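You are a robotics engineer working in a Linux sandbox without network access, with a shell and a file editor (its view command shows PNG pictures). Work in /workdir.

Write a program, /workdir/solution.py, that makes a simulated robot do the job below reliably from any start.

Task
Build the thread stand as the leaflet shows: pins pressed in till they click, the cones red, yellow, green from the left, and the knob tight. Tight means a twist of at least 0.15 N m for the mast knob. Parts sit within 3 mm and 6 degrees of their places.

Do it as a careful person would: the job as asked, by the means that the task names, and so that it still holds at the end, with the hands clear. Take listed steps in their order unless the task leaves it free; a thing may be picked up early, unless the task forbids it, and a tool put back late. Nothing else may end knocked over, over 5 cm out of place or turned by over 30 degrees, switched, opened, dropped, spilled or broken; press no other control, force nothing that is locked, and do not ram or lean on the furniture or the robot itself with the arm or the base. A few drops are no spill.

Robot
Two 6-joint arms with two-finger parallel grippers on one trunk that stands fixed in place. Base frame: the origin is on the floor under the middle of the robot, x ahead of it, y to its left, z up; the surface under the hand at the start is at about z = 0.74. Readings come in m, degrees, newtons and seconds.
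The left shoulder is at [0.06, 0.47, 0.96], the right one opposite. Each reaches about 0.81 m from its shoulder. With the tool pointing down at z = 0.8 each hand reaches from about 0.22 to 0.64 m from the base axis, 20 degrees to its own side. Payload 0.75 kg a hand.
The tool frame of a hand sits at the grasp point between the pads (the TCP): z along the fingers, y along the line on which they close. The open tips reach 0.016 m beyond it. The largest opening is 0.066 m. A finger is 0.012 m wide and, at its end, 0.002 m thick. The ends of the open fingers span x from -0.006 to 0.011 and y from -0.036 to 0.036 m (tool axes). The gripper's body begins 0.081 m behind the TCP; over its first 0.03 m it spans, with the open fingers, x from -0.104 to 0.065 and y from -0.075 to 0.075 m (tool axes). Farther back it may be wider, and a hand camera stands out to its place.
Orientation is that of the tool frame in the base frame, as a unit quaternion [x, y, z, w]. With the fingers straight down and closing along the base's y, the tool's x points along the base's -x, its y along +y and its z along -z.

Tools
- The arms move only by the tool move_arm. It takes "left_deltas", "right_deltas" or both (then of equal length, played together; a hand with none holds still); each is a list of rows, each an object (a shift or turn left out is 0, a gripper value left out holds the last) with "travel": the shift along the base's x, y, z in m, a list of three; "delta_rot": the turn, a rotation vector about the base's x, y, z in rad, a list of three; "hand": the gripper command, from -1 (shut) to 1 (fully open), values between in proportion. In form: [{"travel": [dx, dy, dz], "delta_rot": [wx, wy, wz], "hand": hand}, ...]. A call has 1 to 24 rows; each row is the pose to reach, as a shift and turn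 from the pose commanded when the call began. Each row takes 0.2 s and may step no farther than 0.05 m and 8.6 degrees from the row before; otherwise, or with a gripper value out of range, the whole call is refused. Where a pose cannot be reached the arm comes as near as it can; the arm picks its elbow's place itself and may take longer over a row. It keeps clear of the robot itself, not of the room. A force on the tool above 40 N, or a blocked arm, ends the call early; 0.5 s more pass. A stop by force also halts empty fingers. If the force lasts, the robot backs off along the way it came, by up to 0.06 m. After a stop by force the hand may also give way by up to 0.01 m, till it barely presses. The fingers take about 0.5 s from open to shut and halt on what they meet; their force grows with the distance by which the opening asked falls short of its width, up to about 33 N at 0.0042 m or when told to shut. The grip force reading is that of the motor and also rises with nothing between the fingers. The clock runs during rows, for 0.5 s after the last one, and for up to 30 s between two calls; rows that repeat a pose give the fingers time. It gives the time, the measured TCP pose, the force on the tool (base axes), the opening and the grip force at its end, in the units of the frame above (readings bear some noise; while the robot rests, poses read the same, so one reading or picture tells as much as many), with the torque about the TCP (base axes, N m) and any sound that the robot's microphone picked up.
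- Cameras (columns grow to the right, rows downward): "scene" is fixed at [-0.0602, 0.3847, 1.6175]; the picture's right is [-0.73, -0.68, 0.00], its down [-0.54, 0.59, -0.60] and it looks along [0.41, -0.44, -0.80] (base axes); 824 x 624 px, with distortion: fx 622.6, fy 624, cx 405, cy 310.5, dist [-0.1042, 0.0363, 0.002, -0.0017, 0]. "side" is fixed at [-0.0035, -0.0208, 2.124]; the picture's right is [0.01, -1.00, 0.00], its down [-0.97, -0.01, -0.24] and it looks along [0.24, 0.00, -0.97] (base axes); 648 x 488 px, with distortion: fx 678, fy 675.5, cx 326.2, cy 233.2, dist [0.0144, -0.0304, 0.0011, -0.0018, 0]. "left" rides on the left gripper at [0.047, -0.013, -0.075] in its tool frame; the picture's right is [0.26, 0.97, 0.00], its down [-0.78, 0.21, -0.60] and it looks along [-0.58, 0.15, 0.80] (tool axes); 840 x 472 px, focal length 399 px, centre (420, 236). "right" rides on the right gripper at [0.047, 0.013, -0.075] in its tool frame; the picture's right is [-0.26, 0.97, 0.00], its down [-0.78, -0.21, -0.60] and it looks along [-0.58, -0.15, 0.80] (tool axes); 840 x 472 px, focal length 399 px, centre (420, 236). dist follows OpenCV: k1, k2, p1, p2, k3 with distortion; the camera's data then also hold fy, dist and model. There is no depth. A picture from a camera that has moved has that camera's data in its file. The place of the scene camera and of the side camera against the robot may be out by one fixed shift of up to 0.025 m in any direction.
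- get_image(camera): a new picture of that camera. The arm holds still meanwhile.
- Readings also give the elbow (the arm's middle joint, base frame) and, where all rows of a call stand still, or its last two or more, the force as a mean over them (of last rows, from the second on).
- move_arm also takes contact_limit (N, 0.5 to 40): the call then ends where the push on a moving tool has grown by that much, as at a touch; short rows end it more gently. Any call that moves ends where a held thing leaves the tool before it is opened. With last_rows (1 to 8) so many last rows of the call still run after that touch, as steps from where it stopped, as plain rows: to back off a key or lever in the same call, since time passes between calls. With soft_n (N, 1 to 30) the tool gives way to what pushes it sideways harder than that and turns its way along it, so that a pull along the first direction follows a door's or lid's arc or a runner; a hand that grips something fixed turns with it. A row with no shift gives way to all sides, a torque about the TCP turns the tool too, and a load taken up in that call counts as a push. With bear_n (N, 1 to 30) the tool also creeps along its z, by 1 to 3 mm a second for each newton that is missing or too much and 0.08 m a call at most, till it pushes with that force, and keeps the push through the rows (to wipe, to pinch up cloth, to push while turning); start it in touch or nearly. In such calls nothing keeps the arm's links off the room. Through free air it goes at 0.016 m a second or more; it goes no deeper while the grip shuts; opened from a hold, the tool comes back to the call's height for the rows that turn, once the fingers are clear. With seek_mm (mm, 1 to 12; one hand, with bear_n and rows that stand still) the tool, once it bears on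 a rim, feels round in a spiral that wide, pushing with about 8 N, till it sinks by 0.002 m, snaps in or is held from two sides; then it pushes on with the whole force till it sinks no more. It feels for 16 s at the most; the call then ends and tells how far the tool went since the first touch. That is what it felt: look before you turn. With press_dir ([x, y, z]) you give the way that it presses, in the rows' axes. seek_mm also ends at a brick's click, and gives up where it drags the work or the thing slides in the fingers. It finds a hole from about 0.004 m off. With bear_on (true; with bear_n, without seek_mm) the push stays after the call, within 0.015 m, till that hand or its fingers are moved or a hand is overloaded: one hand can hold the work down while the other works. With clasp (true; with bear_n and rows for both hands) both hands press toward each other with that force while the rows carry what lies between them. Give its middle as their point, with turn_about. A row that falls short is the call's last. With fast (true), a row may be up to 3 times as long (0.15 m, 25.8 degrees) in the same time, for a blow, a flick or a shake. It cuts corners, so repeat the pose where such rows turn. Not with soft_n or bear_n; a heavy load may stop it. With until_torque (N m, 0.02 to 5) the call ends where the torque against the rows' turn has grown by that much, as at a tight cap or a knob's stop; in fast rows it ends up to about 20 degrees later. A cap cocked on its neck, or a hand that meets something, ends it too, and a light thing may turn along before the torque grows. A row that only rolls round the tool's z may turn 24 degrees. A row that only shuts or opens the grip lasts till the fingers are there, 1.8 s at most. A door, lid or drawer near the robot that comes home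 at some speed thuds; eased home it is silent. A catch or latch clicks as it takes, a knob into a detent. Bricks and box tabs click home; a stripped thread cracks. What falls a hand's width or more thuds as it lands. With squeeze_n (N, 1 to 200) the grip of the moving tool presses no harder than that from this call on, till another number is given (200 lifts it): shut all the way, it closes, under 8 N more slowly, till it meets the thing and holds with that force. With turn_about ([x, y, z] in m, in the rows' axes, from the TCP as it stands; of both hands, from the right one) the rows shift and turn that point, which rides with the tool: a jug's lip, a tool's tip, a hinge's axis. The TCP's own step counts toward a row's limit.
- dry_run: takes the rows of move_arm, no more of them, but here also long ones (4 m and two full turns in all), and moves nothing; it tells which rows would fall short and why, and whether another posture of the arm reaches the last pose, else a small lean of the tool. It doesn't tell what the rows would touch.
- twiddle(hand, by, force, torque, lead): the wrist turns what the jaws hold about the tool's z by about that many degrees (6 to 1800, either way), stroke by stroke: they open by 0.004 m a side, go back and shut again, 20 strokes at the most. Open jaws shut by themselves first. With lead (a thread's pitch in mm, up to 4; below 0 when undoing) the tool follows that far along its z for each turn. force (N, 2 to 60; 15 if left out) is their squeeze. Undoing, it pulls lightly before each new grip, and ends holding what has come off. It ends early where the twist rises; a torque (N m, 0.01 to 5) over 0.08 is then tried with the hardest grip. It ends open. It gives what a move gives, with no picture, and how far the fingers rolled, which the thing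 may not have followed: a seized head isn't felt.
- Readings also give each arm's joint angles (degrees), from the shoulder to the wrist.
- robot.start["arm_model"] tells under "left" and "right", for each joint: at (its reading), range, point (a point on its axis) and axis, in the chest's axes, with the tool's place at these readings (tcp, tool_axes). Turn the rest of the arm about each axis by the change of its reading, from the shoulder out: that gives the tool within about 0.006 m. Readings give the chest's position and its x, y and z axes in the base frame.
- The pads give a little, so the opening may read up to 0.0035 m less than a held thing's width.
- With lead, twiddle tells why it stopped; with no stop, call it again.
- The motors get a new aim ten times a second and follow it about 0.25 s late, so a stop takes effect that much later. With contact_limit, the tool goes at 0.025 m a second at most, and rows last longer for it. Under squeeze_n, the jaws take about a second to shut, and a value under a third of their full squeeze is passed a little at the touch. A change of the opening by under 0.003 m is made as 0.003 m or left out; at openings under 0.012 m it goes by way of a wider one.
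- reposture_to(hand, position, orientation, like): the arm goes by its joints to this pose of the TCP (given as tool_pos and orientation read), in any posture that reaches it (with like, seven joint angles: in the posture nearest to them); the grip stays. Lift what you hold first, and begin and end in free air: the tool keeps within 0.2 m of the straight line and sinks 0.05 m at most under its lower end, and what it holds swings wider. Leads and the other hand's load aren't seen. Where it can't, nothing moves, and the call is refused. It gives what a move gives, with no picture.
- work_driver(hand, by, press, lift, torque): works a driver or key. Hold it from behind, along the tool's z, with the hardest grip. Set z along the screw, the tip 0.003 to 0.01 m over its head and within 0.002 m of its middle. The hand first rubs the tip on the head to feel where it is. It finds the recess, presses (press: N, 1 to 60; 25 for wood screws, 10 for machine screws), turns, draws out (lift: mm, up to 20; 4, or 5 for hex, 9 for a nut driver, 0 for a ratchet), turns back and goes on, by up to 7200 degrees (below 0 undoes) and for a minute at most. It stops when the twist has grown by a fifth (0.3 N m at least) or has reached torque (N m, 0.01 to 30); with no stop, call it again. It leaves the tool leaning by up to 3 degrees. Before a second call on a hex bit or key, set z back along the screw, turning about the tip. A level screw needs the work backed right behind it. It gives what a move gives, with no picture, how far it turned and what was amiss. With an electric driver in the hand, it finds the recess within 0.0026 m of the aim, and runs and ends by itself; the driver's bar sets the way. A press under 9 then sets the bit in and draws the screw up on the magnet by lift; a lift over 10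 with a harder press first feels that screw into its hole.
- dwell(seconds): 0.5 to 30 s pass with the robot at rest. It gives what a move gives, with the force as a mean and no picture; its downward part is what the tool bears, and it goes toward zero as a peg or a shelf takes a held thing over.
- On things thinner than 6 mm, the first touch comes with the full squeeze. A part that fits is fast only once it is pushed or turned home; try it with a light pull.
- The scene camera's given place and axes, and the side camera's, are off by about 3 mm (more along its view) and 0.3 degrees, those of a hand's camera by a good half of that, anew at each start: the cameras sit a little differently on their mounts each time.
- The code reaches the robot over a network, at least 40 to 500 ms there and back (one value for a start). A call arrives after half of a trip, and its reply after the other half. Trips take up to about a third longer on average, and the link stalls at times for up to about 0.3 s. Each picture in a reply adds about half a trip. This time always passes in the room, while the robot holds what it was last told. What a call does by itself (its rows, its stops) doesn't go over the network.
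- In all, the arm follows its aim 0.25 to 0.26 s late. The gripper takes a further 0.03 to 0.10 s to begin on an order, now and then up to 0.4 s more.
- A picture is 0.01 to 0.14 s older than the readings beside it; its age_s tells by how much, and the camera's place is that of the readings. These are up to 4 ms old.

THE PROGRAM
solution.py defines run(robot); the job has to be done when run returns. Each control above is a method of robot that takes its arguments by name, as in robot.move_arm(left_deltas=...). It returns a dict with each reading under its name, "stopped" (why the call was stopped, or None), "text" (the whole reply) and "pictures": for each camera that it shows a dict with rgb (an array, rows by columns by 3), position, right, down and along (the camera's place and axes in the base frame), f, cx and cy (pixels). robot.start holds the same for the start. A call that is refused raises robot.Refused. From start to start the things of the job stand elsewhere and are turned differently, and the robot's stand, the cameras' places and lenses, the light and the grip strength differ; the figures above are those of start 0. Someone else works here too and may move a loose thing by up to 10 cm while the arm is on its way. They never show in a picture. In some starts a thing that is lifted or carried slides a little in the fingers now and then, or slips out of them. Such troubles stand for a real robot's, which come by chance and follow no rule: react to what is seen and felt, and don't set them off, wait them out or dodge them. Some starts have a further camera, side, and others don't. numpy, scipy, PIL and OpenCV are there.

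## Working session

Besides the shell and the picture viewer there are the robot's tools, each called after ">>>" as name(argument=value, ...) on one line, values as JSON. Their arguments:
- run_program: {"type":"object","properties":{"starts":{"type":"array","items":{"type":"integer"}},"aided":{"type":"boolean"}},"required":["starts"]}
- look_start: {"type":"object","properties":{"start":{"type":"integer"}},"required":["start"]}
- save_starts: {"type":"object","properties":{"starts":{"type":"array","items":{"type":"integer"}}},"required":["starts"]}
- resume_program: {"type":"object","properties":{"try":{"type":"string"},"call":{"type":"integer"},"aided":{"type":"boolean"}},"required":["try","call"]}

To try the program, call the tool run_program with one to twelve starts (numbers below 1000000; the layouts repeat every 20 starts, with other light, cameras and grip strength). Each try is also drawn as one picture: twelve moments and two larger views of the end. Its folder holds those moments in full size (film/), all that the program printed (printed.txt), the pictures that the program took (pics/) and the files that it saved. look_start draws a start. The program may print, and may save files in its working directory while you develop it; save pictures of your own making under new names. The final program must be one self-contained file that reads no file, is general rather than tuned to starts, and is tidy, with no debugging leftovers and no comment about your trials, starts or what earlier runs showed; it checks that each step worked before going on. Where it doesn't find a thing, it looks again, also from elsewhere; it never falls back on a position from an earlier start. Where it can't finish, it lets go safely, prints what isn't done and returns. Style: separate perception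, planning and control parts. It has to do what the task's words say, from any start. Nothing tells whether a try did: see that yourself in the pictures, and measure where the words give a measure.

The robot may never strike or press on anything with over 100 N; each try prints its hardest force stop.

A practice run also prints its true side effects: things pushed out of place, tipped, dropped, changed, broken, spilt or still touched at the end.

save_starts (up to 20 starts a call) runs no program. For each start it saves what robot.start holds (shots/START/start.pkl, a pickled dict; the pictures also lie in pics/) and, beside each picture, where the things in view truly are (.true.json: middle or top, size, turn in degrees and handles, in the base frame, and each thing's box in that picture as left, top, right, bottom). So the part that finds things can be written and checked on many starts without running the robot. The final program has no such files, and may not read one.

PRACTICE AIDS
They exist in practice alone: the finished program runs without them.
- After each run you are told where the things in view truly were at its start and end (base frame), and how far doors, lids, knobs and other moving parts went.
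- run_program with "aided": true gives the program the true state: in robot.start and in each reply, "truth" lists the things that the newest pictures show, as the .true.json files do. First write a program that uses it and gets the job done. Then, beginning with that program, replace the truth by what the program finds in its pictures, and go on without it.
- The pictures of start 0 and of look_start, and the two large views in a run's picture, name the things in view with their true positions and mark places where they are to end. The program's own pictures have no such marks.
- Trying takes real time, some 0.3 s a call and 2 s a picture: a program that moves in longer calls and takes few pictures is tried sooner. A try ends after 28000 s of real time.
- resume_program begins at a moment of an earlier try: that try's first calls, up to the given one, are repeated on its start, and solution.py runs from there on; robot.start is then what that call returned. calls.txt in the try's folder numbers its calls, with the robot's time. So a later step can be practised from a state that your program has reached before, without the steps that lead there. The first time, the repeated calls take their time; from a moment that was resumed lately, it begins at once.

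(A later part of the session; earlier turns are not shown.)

```bash
cd /workdir; cat src/80_steps.py
```

```text
# ==================================================================================================
# Handling parts
# ==================================================================================================

SQUEEZE = {"cone": 20}                    # newtons, for what does not bear the full grip
TIGHT = 0.24                              # N m; well over what is asked, since the torque is read coarsely
PITCH, MOST_TURNS = 1 * MM, 14            # of the knob's thread


def doubt_about(point, part, shift, angle, frame=np.eye(4)):
    """The covariance of a part's pose if it may have shifted, and turned about a point, along a frame's axes."""
    to_part = lever(part.place - point) @ np.kron(np.eye(2), frame[:3, :3])
    return to_part @ spread(shift, angle) @ to_part.T


def sight(work, views, part, doubt):
    """Looks for a part near where it is thought to be; notes its pose and tells whether it is there."""
    fit = fit_near(work.screened(views, part), part.kind, part.pose, doubt)
    dbg("   sight", part.name, round(match(fit), 2), fit.expected, gap(fit.pose, part.pose) / TWIST_UNITS, [int(v.is_placed) for v in views], show(views, part.kind, fit.pose))  # DEBUG
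    if match(fit) > 0.45:
        part.pose = fit.pose
    return match(fit) > 0.45


def confirm(work, views, part, doubt):
    """Measures a part that no hand holds, and gives it up for lost if it is not there."""
    if not sight(work, views, part, doubt):
        part.lose()
        raise Setback(f"the {part.name} is not where it should be")


def take_hold(work, transfer):
    """Takes a close look at a part and grips it."""
    hand, part, grasp = transfer.hand, transfer.part, transfer.grasp
    in_part = inverse(part.pose) @ transfer.pick
    work.rest(work.other(hand))
    hand.set_fingers(FULL_OPENING)
    work.reach(hand, backed(transfer.pick))
    confirm(work, [work.look(hand)], part, spread(2, 1.5) if part.depth else spread([2, 2, 0.4], [0.3, 0.3, 2]))
    tool = part.pose @ in_part
    hand.set_fingers(grasp.opening)
    hand.glide(backed(tool, 50 * MM))
    hand.approach(tool, PINCH, -tool[:3, 2], 1.5 * MM)
    hand.set_fingers(0, SQUEEZE.get(part.kind.name, 200))
    dbg("   width", hand.opening, "hold err", gap(inverse(hand.tool) @ part.pose, inverse(in_part)) / TWIST_UNITS)  # DEBUG
    if not hand.grips(grasp):
        part.lose()
        raise Setback(f"the fingers closed to {hand.opening / MM:.0f} mm on the {part.name}")
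    hold = inverse(hand.tool) @ part.pose
    hand.grasp, hand.hold = grasp, shifted(hold, (inverse(in_part) - hold)[1, 3] * Y)


def pick(work, transfer):
    hand, part = transfer.hand, transfer.part
    take_hold(work, transfer)
    hand.load, part.origin = part, part.seat
    hand.glide(part.origin.raised(hand.tool), 7 * MM)


def watch(work, hand, targets, tools, count=2):
    """Pictures by the other hand, from different sides, of some points beside a hand's working poses."""
    watcher = work.other(hand)
    watcher.set_fingers(FULL_OPENING)
    swollen = [s._replace(half=s.half + 12 * MM) for tool in tools for s in gripper_solids(tool, FULL_OPENING)]
    body = gripper_solids(tools[0], hand.opening)
    screens = [s._replace(half=s.half - 2 * MM) for s in work.things(hand.load) + body[:1] + body[2:]]
    screens = [s for s in screens if distances(targets, [s]).min() > 0]
    middle, across, sights, views = np.mean(targets, axis=0), tools[0][:3, 1], [], []

    def merit(v):
        way = unit(middle - v.eye)
        flat = unit(way[:2])
        fresh = 1 - abs(flat @ sights[0]) ** 2 if sights else abs(flat @ unit(across[:2]))
        return (3 * np.mean(~blocked(v.eye, targets, screens)) + 1.5 * fresh - 1.2 * abs(way[2] + 0.3)
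                - 5 * norm(middle - v.eye) - watcher.arm.strain(v.q))

    choice = [v for distance in (0.17, 0.21, 0.26, 0.33) for v in vantages(
        watcher.arm, middle, distance, watcher.points(), work.things() + swollen, (0, 15, 30, 45))]
    for _ in range(count):
        for best in sorted(choice, key=merit, reverse=True)[:8]:
            path = clear_path(watcher.arm, watcher.q, best.q, watcher.points(), work.obstacles(watcher))
            if path is not None:
                watcher.move(path, 42 * MM)
                views.append(work.look(watcher))
                sights.append(unit((middle - best.eye)[:2]))
                break
    if not views:
        raise Setback(f"the {watcher.name} hand finds no place to watch from")
    return views


def bring(work, hand, seat, tool):
    """Carries a part to over its seat, and measures how it lies in the fingers and where the seat is."""
    part, before = hand.load, hand.hold
    work.reach(hand, seat.raised(tool))
    targets = seat.place + np.outer(seat.depth + np.array([1, 6, 14, 22, 30]) * MM, seat.axis)
    views = watch(work, hand, targets, [*seat.moves(tool), tool]) + [work.look(hand)]
    doubt = doubt_about(carry(hand.tool, PINCH), part, [3, 0.6, 3], [1.2, 5, 1.2], hand.tool)
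    if not (sight(work, views, part, doubt) or sight(work, views, part, 9 * doubt)):
        raise Setback(f"the {part.name} does not show in the fingers")
    hand.hold = inverse(hand.tool) @ part.pose
    base = seat.base
    if base:                              # it can lean in its hole, and mostly stands upright
        base.pose = pose(base.home.place, turn(Z * heading(base.pose)))
        sight(work, views, base, doubt_about(base.place + PEG_LENGTH * Z, base, 0.4, [1.5, 1.5, 2]))
    if norm(gap(hand.hold, before)[3:]) > 8 * DEG:
        raise Setback(f"the {part.name} has turned in the fingers")


def search_offsets(count):
    """Level offsets around a place, the nearest first."""
    return [0.6 * MM * np.sqrt(i) * turn(Z * 2.4 * i) @ X for i in range(count)]


def enter(hand, seat, lead, force, slack=0.7 * MM):
    """Lowers a held part by `lead` past the first touch, trying beside the spot if it meets a rim.

    Returns the tool pose for the seated part.
    """
    point, target = hand.hold[:3, 3], seat.tool(hand)
    for offset in search_offsets(8):
        goal = shifted(target, offset)
        hand.approach(shifted(goal, (seat.depth + 3 * MM) * seat.axis), point, tolerance=slack)
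        dbg("    peck", offset / MM, -hand.miss(goal, point) / MM, hand.force)  # DEBUG
        if hand.lower(goal, point, seat.depth - lead, force, axis=seat.axis) < seat.depth - lead:
            return goal
        hand.ease()
    raise Setback(f"the {hand.load.name} does not go on")


def let_go(hand, seat):
    """Opens the fingers and backs them off the part."""
    part = hand.load
    hand.ease()
    part.pose, part.depth, hand.load = hand.tool @ hand.hold, seat.depth, None
    hand.set_fingers(hand.grasp.opening)
    hand.back_off()
    hand.set_fingers(FULL_OPENING)


def inspect(work, part, guess, doubt):
    """Measures a part that has just been let go, with both hands' cameras."""
    part.pose = guess
    confirm(work, [work.look(hand) for hand in work.hands], part, doubt)


def set_down(work, hand, seat):
    """Sets a held part down on a flat place, and measures how it has come to rest."""
    part, tool, point = hand.load, seat.tool(hand), hand.hold[:3, 3]
    hand.glide(shifted(tool, 16 * MM * Z), 8 * MM)
    hand.lower(tool, point, -10 * MM, 4, 3 * MM)
    let_go(hand, seat)
    inspect(work, part, shifted(part.pose, (seat.place - part.place) * Z), spread([2, 2, 0.6], 2))


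# ---- the ways of fitting ---------------------------------------------------------------------------

def press_on(work, pin, seat):
    """Presses on the top of a pin with shut fingertips, and measures how it stands then."""
    top = carry(pin.pose, PIN_LENGTH * Z)
    options = []
    for hand in work.hands:
        for tilt in np.radians([-3, 3, 8, 15, 22, 30]):
            point = TIP + 4 * MM * X * np.clip((tilt + 3 * DEG) / (8 * DEG), 0, 1)
            tool = tool_at(top, attitude(hand.arm.outward(top), tilt), point)
            posture = best_posture(hand.arm, [tool], lambda t: [shifted(t, LIFT * Z)], 0, work.things(pin))
            if posture.tool is not None:
                options.append((posture.cost + ((tilt + 3 * DEG) / (20 * DEG)) ** 2, hand, tool, point))
    if not options:
        raise Setback("no hand reaches the top of the pin")
    _, hand, tool, point = min(options, key=lambda option: option[0])
    dbg("   press_on", hand.name, hand.arm.joints(tool) / DEG)  # DEBUG
    work.rest(work.other(hand))
    hand.set_fingers(0)
    work.reach(hand, shifted(tool, LIFT * Z))
    hand.approach(shifted(tool, 3.5 * MM * Z), point)
    if abs(hand.lower(tool, point, -3 * MM, 4)) < 3 * MM:
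        hand.press(shifted(hand.tool, (seat.place - top) * [1, 1, 0]), point, 35)
    hand.ease()
    hand.glide(shifted(hand.tool, LIFT * Z), 8 * MM)
    hand.set_fingers(FULL_OPENING)
    views = [work.look(hand)] + watch(work, hand, carry(pin.pose, np.outer([20, 40, 60, 80], Z) * MM), [hand.tool], 1)
    confirm(work, views, pin, doubt_about(pin.place, pin, [0.5, 0.5, 3], 2.5))


def wedge_in(work, hand, seat):
    """Pushes a pin into its hole as far as the grip on it allows."""
    pin = hand.load
    work.link.sounds.clear()
    goal = enter(hand, seat, 3.6 * MM, 13)
    hand.lower(goal, hand.hold[:3, 3], 5.3 * MM, 12)
    let_go(hand, seat)
    wedged = 0 if work.link.heard(*CLICKS) else 4.5 * MM
    inspect(work, pin, shifted(seat.nearest(pin.pose), wedged * Z), spread([0.5, 0.5, 1.5], 2.5))


def click_in(work, pin, seat):
    """Presses on a wedged pin till it clicks."""
    for _ in range(3):
        if not work.link.heard(*CLICKS):
            press_on(work, pin, seat)
    if not work.link.heard(*CLICKS):
        raise Setback("the pin does not click")


def slide_on(work, hand, seat):
    """Lowers a part onto a pin or the stud, or into the socket, till it rests."""
    part, point = hand.load, hand.hold[:3, 3]
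    slack = {"cone": 4 * MM, "holder": 1.2 * MM}.get(part.kind.name, 0.7 * MM)
    lead, step = (4 * MM, 2 * MM) if part.kind is KNOB else (9 * MM, 6 * MM)
    goal = enter(hand, seat, lead, 4.5, slack)
    height = hand.lower(goal, point, -6 * MM, 4.5, step, seat.axis)
    if part.kind is CONE:                 # it has play on its holder, and bearing down shifts it
        hand.approach(shifted(goal, (height + MM) * seat.axis), point)
    let_go(hand, seat)
    guess = shifted(seat.nearest(part.pose), height * seat.axis * (part.kind is KNOB))
    inspect(work, part, guess, spread([1, 1, 3], 2))


def thread_on(work, hand, seat):
    """Threads the guide over the stud, and then works it onto the square stub."""
    guide, point, stub = hand.load, hand.hold[:3, 3], MAST_STUB - MAST_SHOULDER
    target = enter(hand, seat, 7 * MM, 4)
    for offset in search_offsets(12):
        goal = shifted(target, offset)
        if offset.any():
            hand.glide(shifted(goal, (stub + 8 * MM) * Z), 5 * MM)
        if hand.lower(goal, point, -3 * MM, 4, axis=seat.axis) < stub / 2:
            break
    let_go(hand, seat)
    inspect(work, guide, guide.pose, spread([1, 1, 2], 2))


class Wrench:
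    """A hand that turns the knob on its stud, stroke by stroke."""

    def __init__(self, hand, seat, solids):
        self.hand, self.seat, self.grip = hand, seat, carry(hand.hold, KNOB_HEIGHT / 2 * Z)
        self.tool = seat.tool(hand)
        self.height = hand.lower(self.tool, hand.hold[:3, 3], 0, 3, axis=seat.axis)
        self.start, self.end = swing_range(hand.arm, self.tool, seat, hand.grasp.opening, solids)
        dbg("   arc", self.start / DEG, self.end / DEG, self.height / MM)  # DEBUG

    def swing(self, angle, step, **options):
        goal = shifted(self.seat.turned(self.tool, angle), max(self.height, 0) * self.seat.axis)
        self.hand.move(straight_path(self.hand.arm, self.hand.tool, goal, self.grip), step, **options)
        return goal

    def stroke(self, step):
        """Turns the knob clockwise, and tells whether the torque has risen."""
        try:
            self.swing(self.end, step, until_torque=TIGHT)
        except Stopped as stop:
            if "torque" not in str(stop):
                raise
            return True
        self.height -= PITCH * (self.start - self.end) / (2 * np.pi)
        return False

    def release(self, angle):
        """Opens the fingers and swings them round the knob to an angle."""
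        self.hand.set_fingers(self.hand.grasp.opening)
        return self.swing(angle, 40 * MM)

    def regrip(self):
        goal = self.release(self.start)
        for _ in range(3):
            if norm(self.hand.miss(goal, self.grip)) > 2.5 * MM:
                self.hand.steer(goal, self.grip)
        self.hand.set_fingers(0)
        if not self.hand.grips(self.hand.grasp):
            raise Setback("the fingers have lost the knob")

    def tighten(self):
        """Turns till the torque has stopped two strokes in a row."""
        stops = 0
        for _ in range(int(MOST_TURNS * 2 * np.pi / (self.start - self.end))):
            stops = stops + 1 if self.stroke(12 * MM if stops else 35 * MM) else 0
            dbg("    stroke", stops, round(self.height / MM, 1), self.hand.link.reading[self.hand.name + "_wrist_torque"], -self.hand.miss(self.tool, self.grip) / MM, tload(self.hand, KNOB), tload(self.hand, GUIDE))  # DEBUG
            if stops == 2:
                return
            self.regrip()
        raise Setback("the knob does not get tight")

    def turn_back(self, angle):
        hand = self.hand
        hand.move(straight_path(hand.arm, hand.tool, self.seat.turned(hand.tool, angle), self.grip))


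def screw_tight(work, knob, seat):
    """Turns the knob that sits on the stud till it is tight, and squares the guide up again."""
    site = Site(seat._replace(swing=30 * DEG), work.things(knob))
    transfer = plan_transfer(work.hands, knob, site, site)
    if transfer is None:
        raise Setback("no hand can turn the knob")
    hand, guide = transfer.hand, work.fitted[-1]
    take_hold(work, transfer._replace(pick=shifted(transfer.pick, knob.place - seat.place)))
    wrench = Wrench(hand, seat, work.fixtures() + [s for part in work.fitted if part.kind is CONE for s in part.solids])
    wrench.tighten()
    knob.pose = seat.pose
    if work.link.heard("crack"):
        raise Setback("the knob's thread has cracked")
    if sight(work, [work.look(h) for h in work.hands], guide, spread(2, 2)):
        wrench.turn_back(np.clip(-heading(guide.pose), 0, 4 * DEG))   # the mast has play in its socket
    wrench.release(0)
    hand.back_off()
    hand.set_fingers(FULL_OPENING)
    views = [work.look(h) for h in work.hands]
    sight(work, views, seat.base, spread(1, 1))
    sight(work, views, guide, spread(2, 2))
    inspect(work, knob, seat.pose, spread([1, 1, 2], 1))
    dbg("   seated", gap(knob.pose, seat.nearest(knob.pose)) / TWIST_UNITS, heading(guide.pose) / DEG)  # DEBUG
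    if seat.misfit(knob.pose)[0] > 3 * MM:
        raise Setback("the knob has stopped short of the guide")
```

```bash
cd /workdir; cat src/90_run.py; cat dev/exp.py dev/lib.py dev/faults.py dev/rec.py dev/ed.py dev/reach.py dev/final.py
```

```text
# ==================================================================================================
# The job
# ==================================================================================================

ATTEMPTS = 8
EASY = 1.2                                # the cost of a transfer that needs no second thought

# One of some parts is `put` on a seat. If it needs it, it is then made fast there by `fasten`;
# till then it may stand `proud` of its place.
Step = namedtuple("Step", "kind colour seat put fasten proud", defaults=[None, 0])


def leaflet(fitted):
    """The leaflet's steps in their order; each is made up from the parts fitted before it."""
    for hole in HOLES:
        yield Step(PIN, None, Seat(None, pose(hole - PEG_LENGTH * Z), PEG_LENGTH, 0), wedge_in, click_in, 5 * MM)
    over_pins = [Seat(pin, pose(PEG_LENGTH * Z), PIN_LENGTH - PEG_LENGTH, 0) for pin in fitted[:3]]
    for seat in over_pins:
        yield Step(HOLDER, None, seat, slide_on)
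    for seat, colour in zip(over_pins, ("red", "yellow", "green")):
        yield Step(CONE, colour, seat, slide_on)
    in_socket = Seat(None, pose([*SOCKET[:2], PLATE_TOP]), SOCKET[2] - PLATE_TOP, np.pi / 2)
    yield Step(MAST, None, in_socket, slide_on)
    mast, stud = next(part for part in fitted if part.kind is MAST), MAST_LENGTH - MAST_SHOULDER
    square = turn(-Z * (heading(mast.pose) - 0.3 * wrapped(heading(mast.pose), np.pi / 2)))
    yield Step(GUIDE, None, Seat(mast, pose(MAST_SHOULDER * Z, square), stud, 2 * np.pi), thread_on)
    on_guide = Seat(mast, pose((MAST_SHOULDER + GUIDE_HEIGHT) * Z), stud - GUIDE_HEIGHT, 0)
    yield Step(KNOB, None, on_guide, slide_on, screw_tight, 6 * MM)


def is_put(part, step):
    distance, angle = step.seat.misfit(part.pose)
    return distance < 3.5 * MM + step.proud and angle < (12 if step.fasten else 5.5) * DEG


def choose(work, parts, seat):
    """The first transfer of the best way to bring one of some parts to a seat."""
    best, shoulders = None, [hand.arm.shoulder for hand in work.hands]
    for relays in range(3):
        for part in parts:
            solids = work.things(part)
            stops = free_sites(part, solids, shoulders) if relays else []
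            best = plan_route(work.hands, part, Site(part.seat, solids), Site(seat, solids),
                              best.cost if best else np.inf, stops, relays) or best
        if best and (relays or best.cost < EASY):
            dbg("  fetch", best.part.name, best.hand.name, round(best.cost, 2), round(best.grasp.cost, 2), best.hand.arm.joints(best.pick) / DEG, best.hand.arm.joints(best.place) / DEG, "" if best.seat is seat else ("relay", best.seat.place / MM, best.seat.pose[:3, 2]))  # DEBUG
            return best
    raise Setback(f"no hand can bring the {parts[0].name} to its place")


def deliver(work, parts, step):
    """Puts one of some parts on its seat, by way of stops on the board if that is surer."""
    for _ in range(4):
        transfer = choose(work, parts, step.seat)
        hand, part, seat = transfer.hand, transfer.part, transfer.seat
        part.failures[hand.name, id(transfer.grasp)] += 1             # till it has worked
        pick(work, transfer)
        bring(work, hand, seat, transfer.place)
        (step.put if seat is step.seat else set_down)(work, hand, seat)
        part.failures[hand.name, id(transfer.grasp)] -= 1
        if seat is step.seat:
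            return
        parts = [part]


def placing(work, hand, seat):
    """The best tool pose for a hand's load at a seat, as it now lies in the fingers, or None."""
    tools = [t @ inverse(hand.hold) for t in seat.poses()]
    return best_posture(hand.arm, tools, seat.moves, hand.grasp.opening, work.things(hand.load)).tool


def put_away(work, hand):
    """Sets a hand's load back where it was taken from, or else on a free place on the board."""
    part = hand.load
    seats = [site.seat for site in free_sites(part, work.things(part), [part.place])]
    for seat in [part.origin] * (part.origin.depth == 0) + seats:
        tool = placing(work, hand, seat)
        if tool is not None:
            work.reach(hand, seat.raised(tool))
            return set_down(work, hand, seat)
    raise Setback(f"the {part.name} can be put down nowhere")


def carry_on(work, hand, step, once_more):
    """Tries once more to put a hand's load on its seat, or else puts it away to take it anew."""
    tool = placing(work, hand, step.seat) if once_more else None
    if tool is None:
        return put_away(work, hand)
    bring(work, hand, step.seat, tool)
    step.put(work, hand, step.seat)


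def withdraw(work, hand):
    """Draws a hand back from whatever it is close to, with its load if it still has that."""
    if hand.load:
        hand.set_fingers(0, SQUEEZE.get(hand.load.kind.name, 200))
        if not hand.grips(hand.grasp):
            hand.load.lose()
            hand.load = None
    if not hand.load:
        hand.set_fingers(np.clip(hand.opening + 14 * MM, 26 * MM, FULL_OPENING))
    if clearance(carry(hand.tool, hand.points()), work.obstacles(hand)) < 12 * MM:
        hand.back_off(LIFT if hand.load else 50 * MM)
    if not hand.load:
        hand.set_fingers(FULL_OPENING)


def regroup(work):
    """After a setback, draws the hands back and looks for whatever has got lost."""
    for hand in work.hands:
        withdraw(work, hand)
    if any(part.pose is None for part in work.parts):
        work.survey()


def perform(work, step):
    """Does one step of the leaflet, trying again after setbacks, and returns the part fitted."""
    parts = work.loose(step.kind, step.colour)
    for attempt in range(ATTEMPTS):
        try:
            if attempt:
                regroup(work)
            for hand in work.hands:
                if hand.load:
                    carry_on(work, hand, step, attempt % 3 != 0)
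            if not any(is_put(part, step) for part in parts):
                deliver(work, parts, step)
            part = min(parts, key=lambda part: norm(part.place - step.seat.place))
            dbg("   seated", gap(part.pose, step.seat.nearest(part.pose)) / TWIST_UNITS)  # DEBUG
            if not is_put(part, step):
                distance, angle = step.seat.misfit(part.pose)
                raise Setback(f"the {part.name} is {distance / MM:.1f} mm and {angle / DEG:.0f} degrees off")
            part.home = step.seat
            if step.fasten:
                step.fasten(work, part, step.seat)
            return part
        except Setback as setback:
            print(f"Setback: {setback}")
            dbg("  SETBACK", getattr(work.link.robot, "n", ""), setback)  # DEBUG
    raise Setback(f"the {parts[0].name} could not be fitted")


def build(work):
    for step in islice(leaflet(work.fitted), len(work.fitted), None):
        dbg("STEP", len(work.fitted), step.kind.name, getattr(work.link.robot, "n", ""), work.link.reading["time_s"])  # DEBUG
        checkpoint(work)  # DEBUG
        work.fitted.append(perform(work, step))


def stand_down(work):
    """Leaves both hands empty and at rest, as far as that can be done."""
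    for action in (withdraw, put_away, Workplace.rest):
        for hand in work.hands:
            try:
                if hand.load or action is not put_away:
                    action(work, hand)
            except Setback as setback:
                print(f"While standing down: {setback}")


def run(robot):
    work = Workplace(robot)
    try:
        work.begin()
        build(work)
        print("The thread stand is built.")
    except (Setback, ArithmeticError, ValueError) as trouble:
        missing = [part.name for part in work.parts if part not in work.fitted]
        print(f"Not finished, as {trouble}. Not fitted: {', '.join(missing)}.")
    stand_down(work)
import sys;sys.path.insert(0,'/workdir/dev')
import sol
from sol import *
exec(open('/workdir/dev/faults.py').read())
START=int(os.getcwd().split('start')[-1].split('_')[0]) if 'start' in os.getcwd() else -1
def inject():
    F=dict(FAULTS.get(START,{}));pick0=sol.pick
    def pick(work,t):
        pick0(work,t);f=F.pop(len(work.fitted),None)
        if f:
            h=t.hand;up,tilt=f;h.glide(shifted(h.tool,up*MM*Z))
            for sg in (1,-1,0):
                p=straight_path(h.arm,h.tool,swung(h.tool,carry(h.tool,PINCH),h.tool[:3,1]*sg*tilt*DEG))
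                if p is not None: h.move(p);break
            h.set_fingers(FULL_OPENING);h.set_fingers(0);dbg('  FAULT',work.link.robot.n,work.link.sounds[-2:]);raise Stopped('injected drop')
    sol.pick=pick
def run(robot):
    inject()
    robot,w=resume(robot)
    if w is None: return sol.run(robot)
    w.link.reading={**w.link.reading,**robot.start}
    for p in w.parts: p.failures.clear()
    try: build(w)
    except Setback as e: print('END',e)
    stand_down(w)
import glob,pickle,sys
for _f in sorted(glob.glob('/workdir/src/*.py')): exec(compile(open(_f).read(),_f,'exec'))
np.set_printoptions(precision=2,suppress=True,linewidth=200)
def draw(view,items,scale=1,mask=True):
    """items: (edges or points, pose, colour)"""
    im=np.uint8(view.rgb[:,:,::-1]).copy()
    if mask:
        cs,_=cv2.findContours(view.hidden,cv2.RETR_LIST,cv2.CHAIN_APPROX_NONE);cv2.drawContours(im,cs,-1,(0,255,255),1)
    if scale!=1: im=cv2.resize(im,None,fx=scale,fy=scale,interpolation=cv2.INTER_CUBIC)
    for e,t,c in items:
        if len(e)==0: continue
        for u in view.project(carry(t,np.asarray(e)[:,:3])):
            if np.abs(u).max()<5000: cv2.circle(im,tuple(np.int32(np.rint((u+.5)*scale-.5))),1,c,-1)
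    return im
def tile(ims,cols,out='/tmp/m.png'):
    H=max(i.shape[0] for i in ims);W=max(i.shape[1] for i in ims)
    ims=[cv2.copyMakeBorder(i,0,H-i.shape[0],0,W-i.shape[1],0) for i in ims]
    while len(ims)%cols: ims.append(np.zeros_like(ims[0]))
    cv2.imwrite(out,np.vstack([np.hstack(ims[i:i+cols]) for i in range(0,len(ims),cols)]))
def up(im): return cv2.rotate(im,cv2.ROTATE_180)
def cviews(run):
    V,T=pickle.load(open('/workdir/'+run+'/cv.pkl','rb'));out=[]
    for n,d in V:
        v=View.__new__(View);v.__dict__=d;v.rgb=np.float32(v.rgb);v.channels={"colour":v.rgb};v.screens=[];v.name=n;out.append(v)
    D={(t['name'],tuple(t['centre'])):t for tt in T if tt for t in tt}
    b=np.array([k[1] for k in D if k[0]=='stand base'][0]);b[2]=.749
    return out,[(k[0],np.array(k[1])-b,t) for k,t in D.items()]
def rect(v,origin,ex,ey,xr,yr,s=6,grid=10):
    """plane picture; xr,yr in mm; ey points up"""
    xs=np.arange(xr[0],xr[1],1/s);ys=np.arange(yr[1],yr[0],-1/s);a,b=np.meshgrid(xs,ys)
    P=origin+(a[...,None]*ex+b[...,None]*ey)*MM;u=np.float32(v.project(P))
    im=np.uint8(np.clip(cv2.remap(v.rgb,u[...,0],u[...,1],cv2.INTER_CUBIC),0,255))[:,:,::-1].copy()
    if grid:
        for x in range(int(np.ceil(xr[0]/grid))*grid,xr[1],grid):
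            for y in range(int(np.ceil(yr[0]/grid))*grid,yr[1],grid):
                cv2.circle(im,(int((x-xr[0])*s),int((yr[1]-y)*s)),2 if x and y else 3,(255,0,0) if x and y else (255,0,255),-1)
    return im
_shown=[0]
def show(views,kind,t):
    """saves crops of the views with the fitted outline"""
    ims=[]
    for v in views:
        e=part_shape(kind)(carry(inverse(t),v.eye))[0].edges
        if not len(e): continue
        u=v.project(carry(t,e[:,:3]));s=v.sees(carry(t,e[:,:3]))
        im=draw(v,[(e[s],t,(0,0,255)),(e[~s],t,(255,128,0))],2,False)
        lo=np.clip(2*u.min(0)-70,0,2*v.size-80).astype(int);hi=np.clip(2*u.max(0)+70,lo+80,2*v.size).astype(int)
        c=up(im[lo[1]:hi[1],lo[0]:hi[0]]);k=min(400/c.shape[0],500/c.shape[1]);ims.append(cv2.resize(c,None,fx=k,fy=k,interpolation=cv2.INTER_AREA))
    if ims and 'runs' in os.getcwd(): _shown[0]+=1;tile(ims,len(ims),'s%03d.jpg'%_shown[0]);return 's%03d'%_shown[0]
import os
def dbg(*a):
    if 'runs' in os.getcwd():
        with open('dbg.txt','a') as f: print(*a,file=f)
    else: print(*a)
TRUE_NAMES={'pin':'spool pin','holder':'cone holder','cone':'serger cone','mast':'square mast','thread guide':'thread guide','knob':'mast knob'}
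def tload(h,kind=None):
    kind=kind or (h.load and h.load.kind)
    r=h.link.reading;T=[t for t in r.get('truth',[]) if kind and t['name']==TRUE_NAMES[kind.name]]
    if not T: return ''
    t=min(T,key=lambda t:norm(np.array(t['centre'])-r[h.name+'_tool_pos']));return (t['centre'],t.get('tilt'),t.get('yaw'))
def checkpoint(w):
    import sol
    if 'runs' in os.getcwd() and hasattr(w.link.robot,'n'): sol.Pk(open(f'ck{w.link.robot.n}.pkl','wb')).dump(w)
def dump_survey(w,views):
    import sol,copy
    d=os.environ.get('SURVEY_DIR') or ('.' if 'runs' in os.getcwd() else None)
    if d is None or not hasattr(w.link.robot,'n'): return
    V=[]
    for v in views:
        u=copy.copy(v);u.rgb=cv2.imencode('.png',np.uint8(v.rgb))[1];u.channels={};u.screens=[];V.append(u)
    r=w.link.reading;w.link.reading={k:x for k,x in r.items() if k!='pictures'}
    sol.Pk(open(f'{d}/rc{w.link.robot.n}.pkl','wb')).dump((w,V));w.link.reading=r
FAULTS={15:{0:(30,0),3:(60,55),6:(50,45)},16:{2:(40,15),9:(40,0),10:(40,0),11:(70,60)},17:{4:(110,60),8:(50,40),11:(110,0)}}
"""Development only: records calls, replays them offline, keeps checkpoints."""
import pickle,os,glob,json,time
import numpy as np,cv2
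class Refused(Exception): pass
def slim(r):
    r=dict(r)
    if r.get('pictures'): r['pictures']={c:{**p,'rgb':cv2.imencode('.png',p['rgb'],[cv2.IMWRITE_PNG_COMPRESSION,1])[1]} for c,p in r['pictures'].items()}
    return r
def fat(r):
    r=dict(r)
    if r.get('pictures'): r['pictures']={c:{**p,'rgb':cv2.imdecode(p['rgb'],1)} for c,p in r['pictures'].items()}
    return r
class Recorder:
    def __init__(s,robot,first=0):
        s.r=robot;s.start=robot.start;s.Refused=robot.Refused;s.n=first;s.f=open('log.pkl','wb');pickle.dump((first,slim(s.start)),s.f)
    def __getattr__(s,name):
        def call(**a):
            r=getattr(s.r,name)(**a);s.n+=1;pickle.dump((s.n,name,a,slim(r)),s.f);s.f.flush();s.last=r;return r
        return call
def load(run):
    f=open(run+'/log.pkl','rb');first,start=pickle.load(f);L=[]
    while True:
        try: L.append(pickle.load(f))
        except EOFError: return first,fat(start),L
class End(BaseException): pass
class Replayer:
    Refused=Refused
    def __init__(s,run,at=None):
        first,s.start,s.L=load(run);s.n=first if at is None else at;s.L={c[0]:c for c in s.L}
    def __getattr__(s,name):
        def call(**a):
            s.n+=1
            if s.n not in s.L: raise End('log ends')
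            _,nm,b,r=s.L[s.n]
            if nm!=name or a.keys()!=b.keys(): raise End(f'diverged at {s.n}: {name} {list(a)} vs {nm} {list(b)}')
            s.last=fat(r);return s.last
        return call
def sub(path,a,b,n=1):
    path='/workdir/src/'+path if not path.startswith('/') else path
    s=open(path).read();assert s.count(a)>=1,(path,a);open(path,'w').write(s.replace(a,b) if n==0 else s.replace(a,b,n))
def between(path,a,b,new):
    """replaces from the start of a up to (not including) b"""
    path='/workdir/src/'+path
    s=open(path).read();i=s.index(a);j=s.index(b,i+len(a)) if b else len(s);open(path,'w').write(s[:i]+new+s[j:])
import sys;sys.path.insert(0,'/workdir/dev')
from sol import *
def ck(run,step):
    n=[l.split() for l in open(f'runs/{run}/dbg.txt') if l.startswith(f'STEP {step} ')][0][-2];return restore(f'runs/{run}/ck{n}.pkl',None),n
if __name__=='__main__':
  for s in (1,2,10,11):
    w,n=ck(f'034_start{s}',10);kind,_,seat,_=list(islice(leaflet(w.fitted),10,11))[0];part=w.loose(GUIDE)[0];S=w.things(part);print('start',s,n)
    for h in w.hands:
      sg=SIDES[h.name]
      for nm,pt,b in (('bar16',(0,16*sg,4.5),-sg*90),('bar50',(0,50*sg,4.5),-sg*90),('bar70',(0,70*sg,4.5),-sg*90),('stem',(-24,0,4.5),0),('stem85',(-24,85*sg,4.5),0)):
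        o=[]
        for tilt in (0,15,30,38,46,55,65):
            g=tool_at(np.array(pt)*MM,attitude(b*DEG,tilt*DEG),PINCH)
            p=best_posture(h.arm,[seat.pose@g],seat.moves,.038,S);k=best_posture(h.arm,[part.pose@g],lambda t:[shifted(t,LIFT*Z),backed(t)],.038,S)
            o.append(('%.1f'%p.cost if p else ' - ')+'/'+('%.1f'%k.cost if k else ' - '))
        print('  ',h.name[0],nm.ljust(7),'  '.join(o))
def views_of(run,w,lo=0,hi=10**9):
    """placed views of a logged run, by the calibration of w"""
    first,start,L=rec.load('runs/'+run);out=[];last=start
    for n,name,a,r in L:
        if name=='get_image':
            if lo<=n<=hi:
                v=View(rec.fat(r)['pictures'][a['camera']]);w.link.reading=last;h=[h for h in w.hands if h.name==a['camera']][0]
                v.pose=w.calibration.camera(h.name,h.q,v)[0];hide_fingers(v,v.pose@inverse(h.arm.mount),h.opening);v.n=n;v.name=h.name;out.append(v)
        else: last=r
    return out
"""true final offsets of fitted parts from an aided log"""
import sys;sys.path.insert(0,'/workdir/dev')
import rec,numpy as np
np.set_printoptions(precision=1,suppress=True)
NOM={'spool pin':[(-20,y,48.8) for y in(85,0,-85)],'cone holder':[(-20,y,30.6) for y in(85,0,-85)],'serger cone':[(-20,y,68.1) for y in(85,0,-85)],'square mast':[(43,0,118.6)],'thread guide':[(14.5,0,204.4)],'mast knob':[(43,0,216.7)]}
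for run in sys.argv[1:]:
    first,start,L=rec.load(run);last={};b=None
    for n,name,a,r in [(0,'start',{},start)]+L:
        for t in r.get('truth',[]):
            if t['name']=='stand base': b=np.r_[t['centre'][:2],.749]
        for t in r.get('truth',[]):
            for i,p in enumerate(NOM.get(t['name'],[]) if b is not None else []):
                d=(np.array(t['centre'])-b)*1000-p
                if np.linalg.norm(d)<12: last[t['name'],i]=(d,t.get('tilt'),t.get('yaw'))
    print(run)
    for nm in NOM: print('  ',nm.ljust(13),'  '.join('%s t%s'%(v[0],v[1])+(' y%s'%v[2] if len(NOM[nm])==1 else '') for k,v in sorted(last.items()) if k[0]==nm))
```

```bash
cd /workdir; for s in 8 9 17; do echo == $s; tail -n 16 runs/036_start$s/dbg.txt | cut -c1-230; done; python3 dev/final.py runs/036_start8 runs/036_start9 runs/036_start17; cat dev/sol.py; ls runs/036_start9 | grep -v '^s[0-9]' | head -40
```

```text
== 8
    stroke 0 4.6 [-0.22, -0.36, 0.13] [-0.53 -0.77  6.24] ([0.417, 0.032, 0.97], 1, 168.0) ([0.388, 0.035, 0.955], 1, -95.0)
    stroke 0 4.2 [-0.1, -0.31, 0.11] [ 1.09 -0.16  3.23] ([0.418, 0.032, 0.97], 1, 30.0) ([0.389, 0.034, 0.955], 1, -93.0)
    stroke 0 3.8 [-0.26, -0.4, 0.14] [-0.32 -0.93  4.95] ([0.416, 0.031, 0.969], 0, -109.0) ([0.387, 0.033, 0.955], 0, -94.0)
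    stroke 0 3.4 [-0.28, -0.34, 0.13] [ 0.95 -0.28  3.21] ([0.418, 0.032, 0.969], 1, 111.0) ([0.389, 0.033, 0.955], 1, -93.0)
    stroke 0 3.1 [-0.01, -0.18, 0.03] [-0.75 -0.9   4.08] ([0.416, 0.031, 0.969], 0, -29.0) ([0.387, 0.033, 0.955], 0, -94.0)
    stroke 0 2.7 [-0.23, -0.45, 0.13] [1.83 1.34 1.54] ([0.419, 0.034, 0.969], 2, -169.0) ([0.39, 0.035, 0.955], 2, -92.0)
    stroke 0 2.3 [-0.22, -0.32, 0.13] [ 1.01 -1.17  4.6 ] ([0.418, 0.031, 0.969], 1, 52.0) ([0.389, 0.033, 0.956], 1, -94.0)
    stroke 0 1.9 [-0.3, -0.39, 0.1] [0.78 0.12 3.5 ] ([0.418, 0.032, 0.968], 1, -88.0) ([0.389, 0.034, 0.955], 1, -95.0)
    stroke 0 1.5 [-0.07, -0.24, 0.1] [ 0.49 -0.86  0.74] ([0.418, 0.032, 0.967], 1, 130.0) ([0.389, 0.033, 0.955], 1, -93.0)
    stroke 1 1.5 [-0.32, -0.17, -0.03] [-0.12  1.4   2.8 ] ([0.415, 0.033, 0.967], 1, 82.0) ([0.387, 0.033, 0.955], 1, -92.0)
    stroke 2 1.5 [-0.34, -0.25, -0.13] [0.68 0.29 0.99] ([0.415, 0.031, 0.967], 0, 77.0) ([0.386, 0.032, 0.955], 0, -93.0)
   sight thread guide 0.74 83 [-0.09  0.52 -0.37 -0.24  0.6   0.56] [0, 1] s054
   sight mast 0.41 10 [ 0.22  0.05 -0.    0.18  0.08  0.17] [1, 1] s055
   sight thread guide 0.81 79 [ 0.03 -0.53 -1.1  -0.2   0.03  2.  ] [1, 1] s056
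   sight knob 0.62 59 [ 0.04 -0.88 -0.03  0.64  0.38 -0.  ] [1, 1] s057
   seated [ 0.04 -0.88 -0.03  0.64  0.38 -0.  ] -0.8352501020462444
== 9
   seated [-2.66  1.77  1.09 -0.08 -1.38  0.  ]
   sight knob 0.59 59 [-3.12 -2.78 -0.5   1.06  0.13  0.02] [1] s065
   width 0.027 hold err [ 0.86 -0.74  0.15  0.08 -0.34  0.24]
      lower 0.0 [-1.35 -1.43  0.42] -0.1 
      lower 0.8 [-1.   -1.3   0.36] 1.9 
      lower 1.5 [-1.   -1.49  0.41] -0.8 
      lower 2.3 [-0.85 -1.53  0.44] 3.4 
      lower 3.5 [-0.41 -1.85  0.37] 6.5 
   arc 80.0 -55.0 0.3689279103379073
    stroke 1 0.4 [0.27, 0.48, -0.05] [ 1.67 -1.57  0.45] ([0.467, 0.079, 0.967], 1, 92.0) ([0.438, 0.079, 0.955], 1, -90.0)
    stroke 2 0.4 [-0.15, -0.01, -0.04] [2.6  2.09 0.26] ([0.462, 0.081, 0.967], 1, 91.0) ([0.433, 0.082, 0.954], 1, -92.0)
   sight thread guide 0.62 79 [ 3.37  1.07 -1.55 -2.92  0.27 -3.01] [0, 0] s066
   sight mast 0.45 10 [ 0.21  0.06 -0.    0.09  0.15  0.13] [1, 0] s067
   sight thread guide 0.81 81 [ 2.57 -0.82  0.61  2.07  1.07  2.7 ] [1, 0] s068
   sight knob 0.65 59 [-0.49 -0.32  0.46  0.07 -0.19 -0.  ] [1, 0] s069
   seated [-0.49 -0.32  0.46  0.07 -0.19 -0.  ] 0.1752430212887252
== 17
    stroke 0 5.5 [-0.09, -0.32, 0.16] [0.93 0.65 5.93] ([0.417, 0.032, 0.97], 1, -113.0) ([0.387, 0.034, 0.955], 1, -93.0)
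    stroke 0 5.1 [-0.25, -0.11, 0.1] [0.53 0.17 5.16] ([0.416, 0.031, 0.97], 0, 98.0) ([0.387, 0.032, 0.955], 0, -93.0)
    stroke 0 4.7 [-0.2, -0.34, 0.15] [ 1.07 -0.6   4.08] ([0.416, 0.03, 0.969], 0, -53.0) ([0.388, 0.032, 0.955], 0, -93.0)
    stroke 0 4.3 [-0.19, -0.4, 0.16] [1.97 0.69 5.86] ([0.417, 0.031, 0.969], 1, 158.0) ([0.387, 0.033, 0.955], 1, -93.0)
    stroke 0 3.8 [-0.1, -0.24, 0.15] [0.89 1.35 1.93] ([0.416, 0.031, 0.969], 0, 8.0) ([0.387, 0.033, 0.955], 0, -93.0)
    stroke 0 3.4 [0.22, 0.09, -0.07] [1.82 1.15 2.18] ([0.418, 0.032, 0.969], 1, -144.0) ([0.389, 0.033, 0.956], 1, -91.0)
    stroke 0 3.0 [-0.15, -0.45, 0.14] [1.89 3.49 2.1 ] ([0.417, 0.034, 0.968], 1, 68.0) ([0.388, 0.034, 0.955], 1, -91.0)
    stroke 0 2.6 [-0.3, -0.28, 0.14] [ 0.28 -0.04  3.38] ([0.415, 0.03, 0.967], 0, -81.0) ([0.387, 0.032, 0.955], 0, -93.0)
    stroke 0 2.2 [-0.39, -0.5, 0.36] [-0.04 -1.04  2.35] ([0.416, 0.031, 0.967], 0, 128.0) ([0.387, 0.032, 0.955], 0, -93.0)
    stroke 1 2.2 [-0.3, -0.13, -0.08] [-0.08  0.87  2.17] ([0.415, 0.032, 0.968], 0, 127.0) ([0.386, 0.031, 0.955], 0, -90.0)
    stroke 2 2.2 [-0.19, -0.25, -0.06] [-1.85 -0.66  0.02] ([0.415, 0.03, 0.967], 0, 124.0) ([0.386, 0.032, 0.954], 0, -93.0)
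   sight thread guide 0.7 87 [ 0.13  0.01 -0.19 -0.05  0.41 -0.97] [0, 0] s058
   sight mast 0.35 8 [ 0.19 -0.02 -0.    0.27  0.33  0.24] [0, 0] s059
   sight thread guide 0.79 90 [-0.12  0.08  0.03 -0.17 -0.36  2.52] [0, 0] s060
   sight knob 0.62 61 [-0.45 -0.1   2.53 -0.1  -0.22  0.  ] [0, 0] s061
   seated [-0.45 -0.1   2.53 -0.1  -0.22  0.  ] -0.40685341264787983
runs/036_start8
   spool pin     [-0.   0.   0.2] t0  [-0.   0.   0.2] t0  [-0.   0.   0.2] t0
   cone holder   [1.  0.  0.4] t0  [-0.   1.   0.4] t0  [-0.   1.   0.4] t0
   serger cone   [-0.   1.  -0.1] t0  [-0.   1.  -0.1] t0  [-0.   2.  -0.1] t0
   square mast   [-0.   0.   0.4] t0 y0.0
   thread guide  [-0.5  1.   0.6] t0 y-91.0
   mast knob     [-0.   0.   1.3] t0 y79.0
runs/036_start9
   spool pin     [0.  0.  0.2] t0  [0.  0.  0.2] t0  [0.  0.  0.2] t0
   cone holder   [ 1.  -1.   0.4] t0  [0.  1.  0.4] t0  [1.  0.  0.4] t0
   serger cone   [ 1.  -1.  -0.1] t0  [ 0.   1.  -0.1] t0  [ 0.   1.  -0.1] t0
   square mast   [0.  0.  0.4] t0 y90.0
   thread guide  [-0.5  0.   0.6] t0 y-90.0
   mast knob     [0.  0.  1.3] t0 y93.0
runs/036_start17
   spool pin     [-0.   0.   0.2] t0  [-0.   0.   0.2] t0  [-0.   0.   0.2] t0
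   cone holder   [ 1.  -1.   0.4] t0  [-0.   1.   0.4] t0  [1.  0.  0.4] t0
   serger cone   [-0.   0.  -0.1] t0  [-0.   1.  -0.1] t0  [-0.  -1.  -0.1] t0
   square mast   [-0.   0.   0.4] t0 y-1.0
   thread guide  [-0.5  0.   0.6] t0 y-90.0
   mast knob     [-0.   0.   1.3] t0 y127.0
exec(open('/workdir/dev/lib.py').read())
import rec,os,time
KINDS={k.name:k for k in(PIN,HOLDER,CONE,MAST,GUIDE,KNOB)}
class Pk(pickle.Pickler):
    def persistent_id(s,o): return o.name if isinstance(o,Kind) else 'robot' if isinstance(o,(rec.Recorder,rec.Replayer)) else None
def save(obj,robot):
    if isinstance(robot,rec.Recorder): Pk(open(f'ck{robot.n}.pkl','wb')).dump(obj);print('[ck %d]'%robot.n)
def restore(path,robot):
    u=pickle.Unpickler(open(path,'rb'));u.persistent_load=lambda k:robot if k=='robot' else KINDS[k];return u.load()
def resume(robot):
    """dev/resume.txt: run and call"""
    a=open('/workdir/dev/resume.txt').read().split()
    if robot.start['time_s']==0 if 'time_s' in robot.start else False: return rec.Recorder(robot),None
    r=rec.Recorder(robot,int(a[1]));return r,restore(f'/workdir/runs/{a[0]}/ck{a[1]}.pkl',r)
U6=np.r_[[MM]*3,[DEG]*3]
def truth(r,name,near=None):
    T=[t for t in r.get('truth',[]) if t['name']==name];return T
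def tpin(r,name="spool pin",f=lambda t:abs(t["centre"][1])<.18 and t["centre"][0]>.33): return [(t["centre"],t.get("tilt")) for t in r.get("truth",[]) if t["name"]==name and f(t)][-1:]
calls.txt
ck119.pkl
ck193.pkl
ck276.pkl
ck363.pkl
ck423.pkl
ck44.pkl
ck474.pkl
ck531.pkl
ck605.pkl
ck688.pkl
ck746.pkl
ck842.pkl
dbg.txt
film
film.png
log.pkl
pics
printed.txt
rc44.pkl
solution.py
tr44.pkl
```

```bash
cd /workdir; for f in runs/03[2-6]*/dbg.txt; do s=$(grep -E "^    stroke" $f | awk '{printf "%s",$2}'); [ -n "$s" ] && echo $f $s $(grep -E "^   arc" $f | head -1); done; sed -n 1,5p runs/036_start9/printed.txt; grep -n "STEP 11" -A60 runs/036_start9/dbg.txt | grep -v stroke | cut -c1-170 | head -50
```

```text
runs/035_start13/dbg.txt 000000000000000000012 arc 35.0 -80.0 7.180221629151134
runs/035_start14/dbg.txt 0000000000000012 arc 80.0 -80.0 7.100973444778197
runs/035_start3/dbg.txt 00000000000000012 arc 80.0 -70.0 7.0097460823868865
runs/035_start4/dbg.txt 0000000000000012 arc 75.0 -80.0 7.392596871222179
runs/035_start5/dbg.txt 0000000000000000121 arc 65.0 -75.0 6.2289452116118245
runs/036_start17/dbg.txt 00000000000000012 arc 70.0 -80.0 8.418286254989027
runs/036_start8/dbg.txt 000000000000000012 arc 80.0 -59.99999999999999 7.725308215029925
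runs/036_start9/dbg.txt 000000000000000121212 arc 75.0 -75.0 8.395664054217988
Setback: the knob has stopped short of the guide
Setback: the knob is not where it should be
The thread stand is built.
423:STEP 11 knob 842 1295.8
424-  fetch knob left 0.74 0.36 [ 18.04  29.1  110.66 -21.83  45.47 124.14] [ 43.19  32.52  58.84   3.07  73.3  -16.69] 
425-   sight knob 0.58 59 [-0.22 -0.16  0.07 -0.03  0.01  0.  ] [0] s050
426-   width 0.0287 hold err [-0.1  -0.25  0.6  -0.21  0.07 -0.3 ]
427-   sight knob 0.58 100 [-0.78  0.8   0.35 -0.15  0.06 -0.  ] [0, 0, 0] s051
428-   sight mast 0.77 99 [-0.18  0.23 -0.   -0.13  0.08  1.09] [0, 0, 0] s052
429-    peck [0. 0. 0.] [-0.   -0.33 15.65] 2.3
430-      lower 0.0 [-0.04  0.03 14.59] 1.9 ([0.466, 0.08, 0.98], 0, 123.0)
431-      lower 0.0 [-0.19 -0.26 12.86] 2.8 ([0.466, 0.08, 0.978], 0, 123.0)
432-      lower 0.0 [-0.25 -0.08 10.66] 2.8 ([0.465, 0.08, 0.976], 0, 123.0)
433-      lower 0.0 [-0.59  0.2   7.61] 2.5 ([0.465, 0.081, 0.973], 0, 123.0)
434-      lower 0.0 [-0.81  0.35  7.65] 1.7 ([0.465, 0.081, 0.973], 0, 123.0)
435-      lower 1.1 [-0.7   0.09  7.58] 5.7 ([0.465, 0.081, 0.973], 0, 123.0)
436-      lower 2.1 [-0.26 -0.3   7.56] 6.7 ([0.465, 0.08, 0.973], 0, 123.0)
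437-      lower 3.3 [-0.14 -0.48  7.61] 7.2 ([0.465, 0.08, 0.973], 0, 123.0)
438-   sight knob 0.75 130 [ 0.23 -0.67 -0.09 -0.25 -0.6   0.  ] [1, 0] s053
439-   seated [ 0.24 -0.65  7.51 -0.25 -0.6   0.  ]
440-   sight knob 0.62 59 [-0.47  0.38  0.99  0.49 -0.34  0.01] [0] s054
441-   width 0.0281 hold err [ 0.61  0.39 -0.47  0.15 -0.1  -0.06]
442-      lower 0.0 [-0.29 -0.87  8.5 ] 3.9 
443-      lower 1.1 [ 0.1 -1.6  8.4] 10.0 
444-   arc 75.0 -75.0 8.395664054217988
462-   sight thread guide 0.62 68 [-0.78 -1.54 -0.05  0.28  1.13 -1.36] [0, 0] s055
463-   sight mast 0.31 14 [-0.11 -0.06 -0.    0.56 -0.56  0.22] [0, 0] s056
464-   sight thread guide 0.76 82 [-3.84  1.7  -0.6  -0.08 -1.66  2.14] [0, 0] s057
465-   sight knob 0.51 59 [-2.93 -1.76 -1.14  0.16 -1.09  0.  ] [0, 0] s058
466-   seated [-2.93 -1.76 -1.14  0.16 -1.09  0.  ] -0.2573113642520287
467-  SETBACK 984 the knob has stopped short of the guide
468-   seated [-2.93 -1.76 -1.14  0.16 -1.09  0.  ]
469-   sight knob 0.61 59 [-1.88  1.31  3.09 -0.18 -0.66 -0.  ] [0] s059
470-   width 0.0267 hold err [-0.54 -0.4  -2.03 -0.02 -0.5   0.19]
471-      lower 0.0 [-2.66 -1.08  1.79] 0.1 
472-      lower 1.0 [-1.57 -1.83  1.84] 5.0 
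473-   arc 80.0 -70.0 1.838337138416829
476-   sight thread guide 0.51 55 [ 2.23 -1.61  1.71  1.78  1.98 -1.78] [0, 0] s060
477-   sight mast 0.38 17 [-0.4  -0.52 -0.01  0.86 -0.61 -0.05] [0, 0] s061
478-   sight thread guide 0.77 82 [-3.53  1.26 -1.31 -1.55 -2.3   2.47] [0, 0] s062
479-   sight knob 0.28 59 [-0.66 -0.31  0.68 -0.08 -0.25  0.  ] [0, 0] s063
480-  SETBACK 1018 the knob is not where it should be
481-   identify knob [(0.61, 1), (0.24, 0), (0.09, 0), (0.15, 0), (0.1, 0), (0.2, 0), (0.14, 180), (0.14, 180), (0.11, 180), (0.1, 180), (0.13, 180), (0.25, 90), (0.38, 9
482-   found knob 0.61 [ 40.41   2.44 209.78] 1.3176269575442658 s064
483-   seated [-2.66  1.77  1.09 -0.08 -1.38  0.  ]
```

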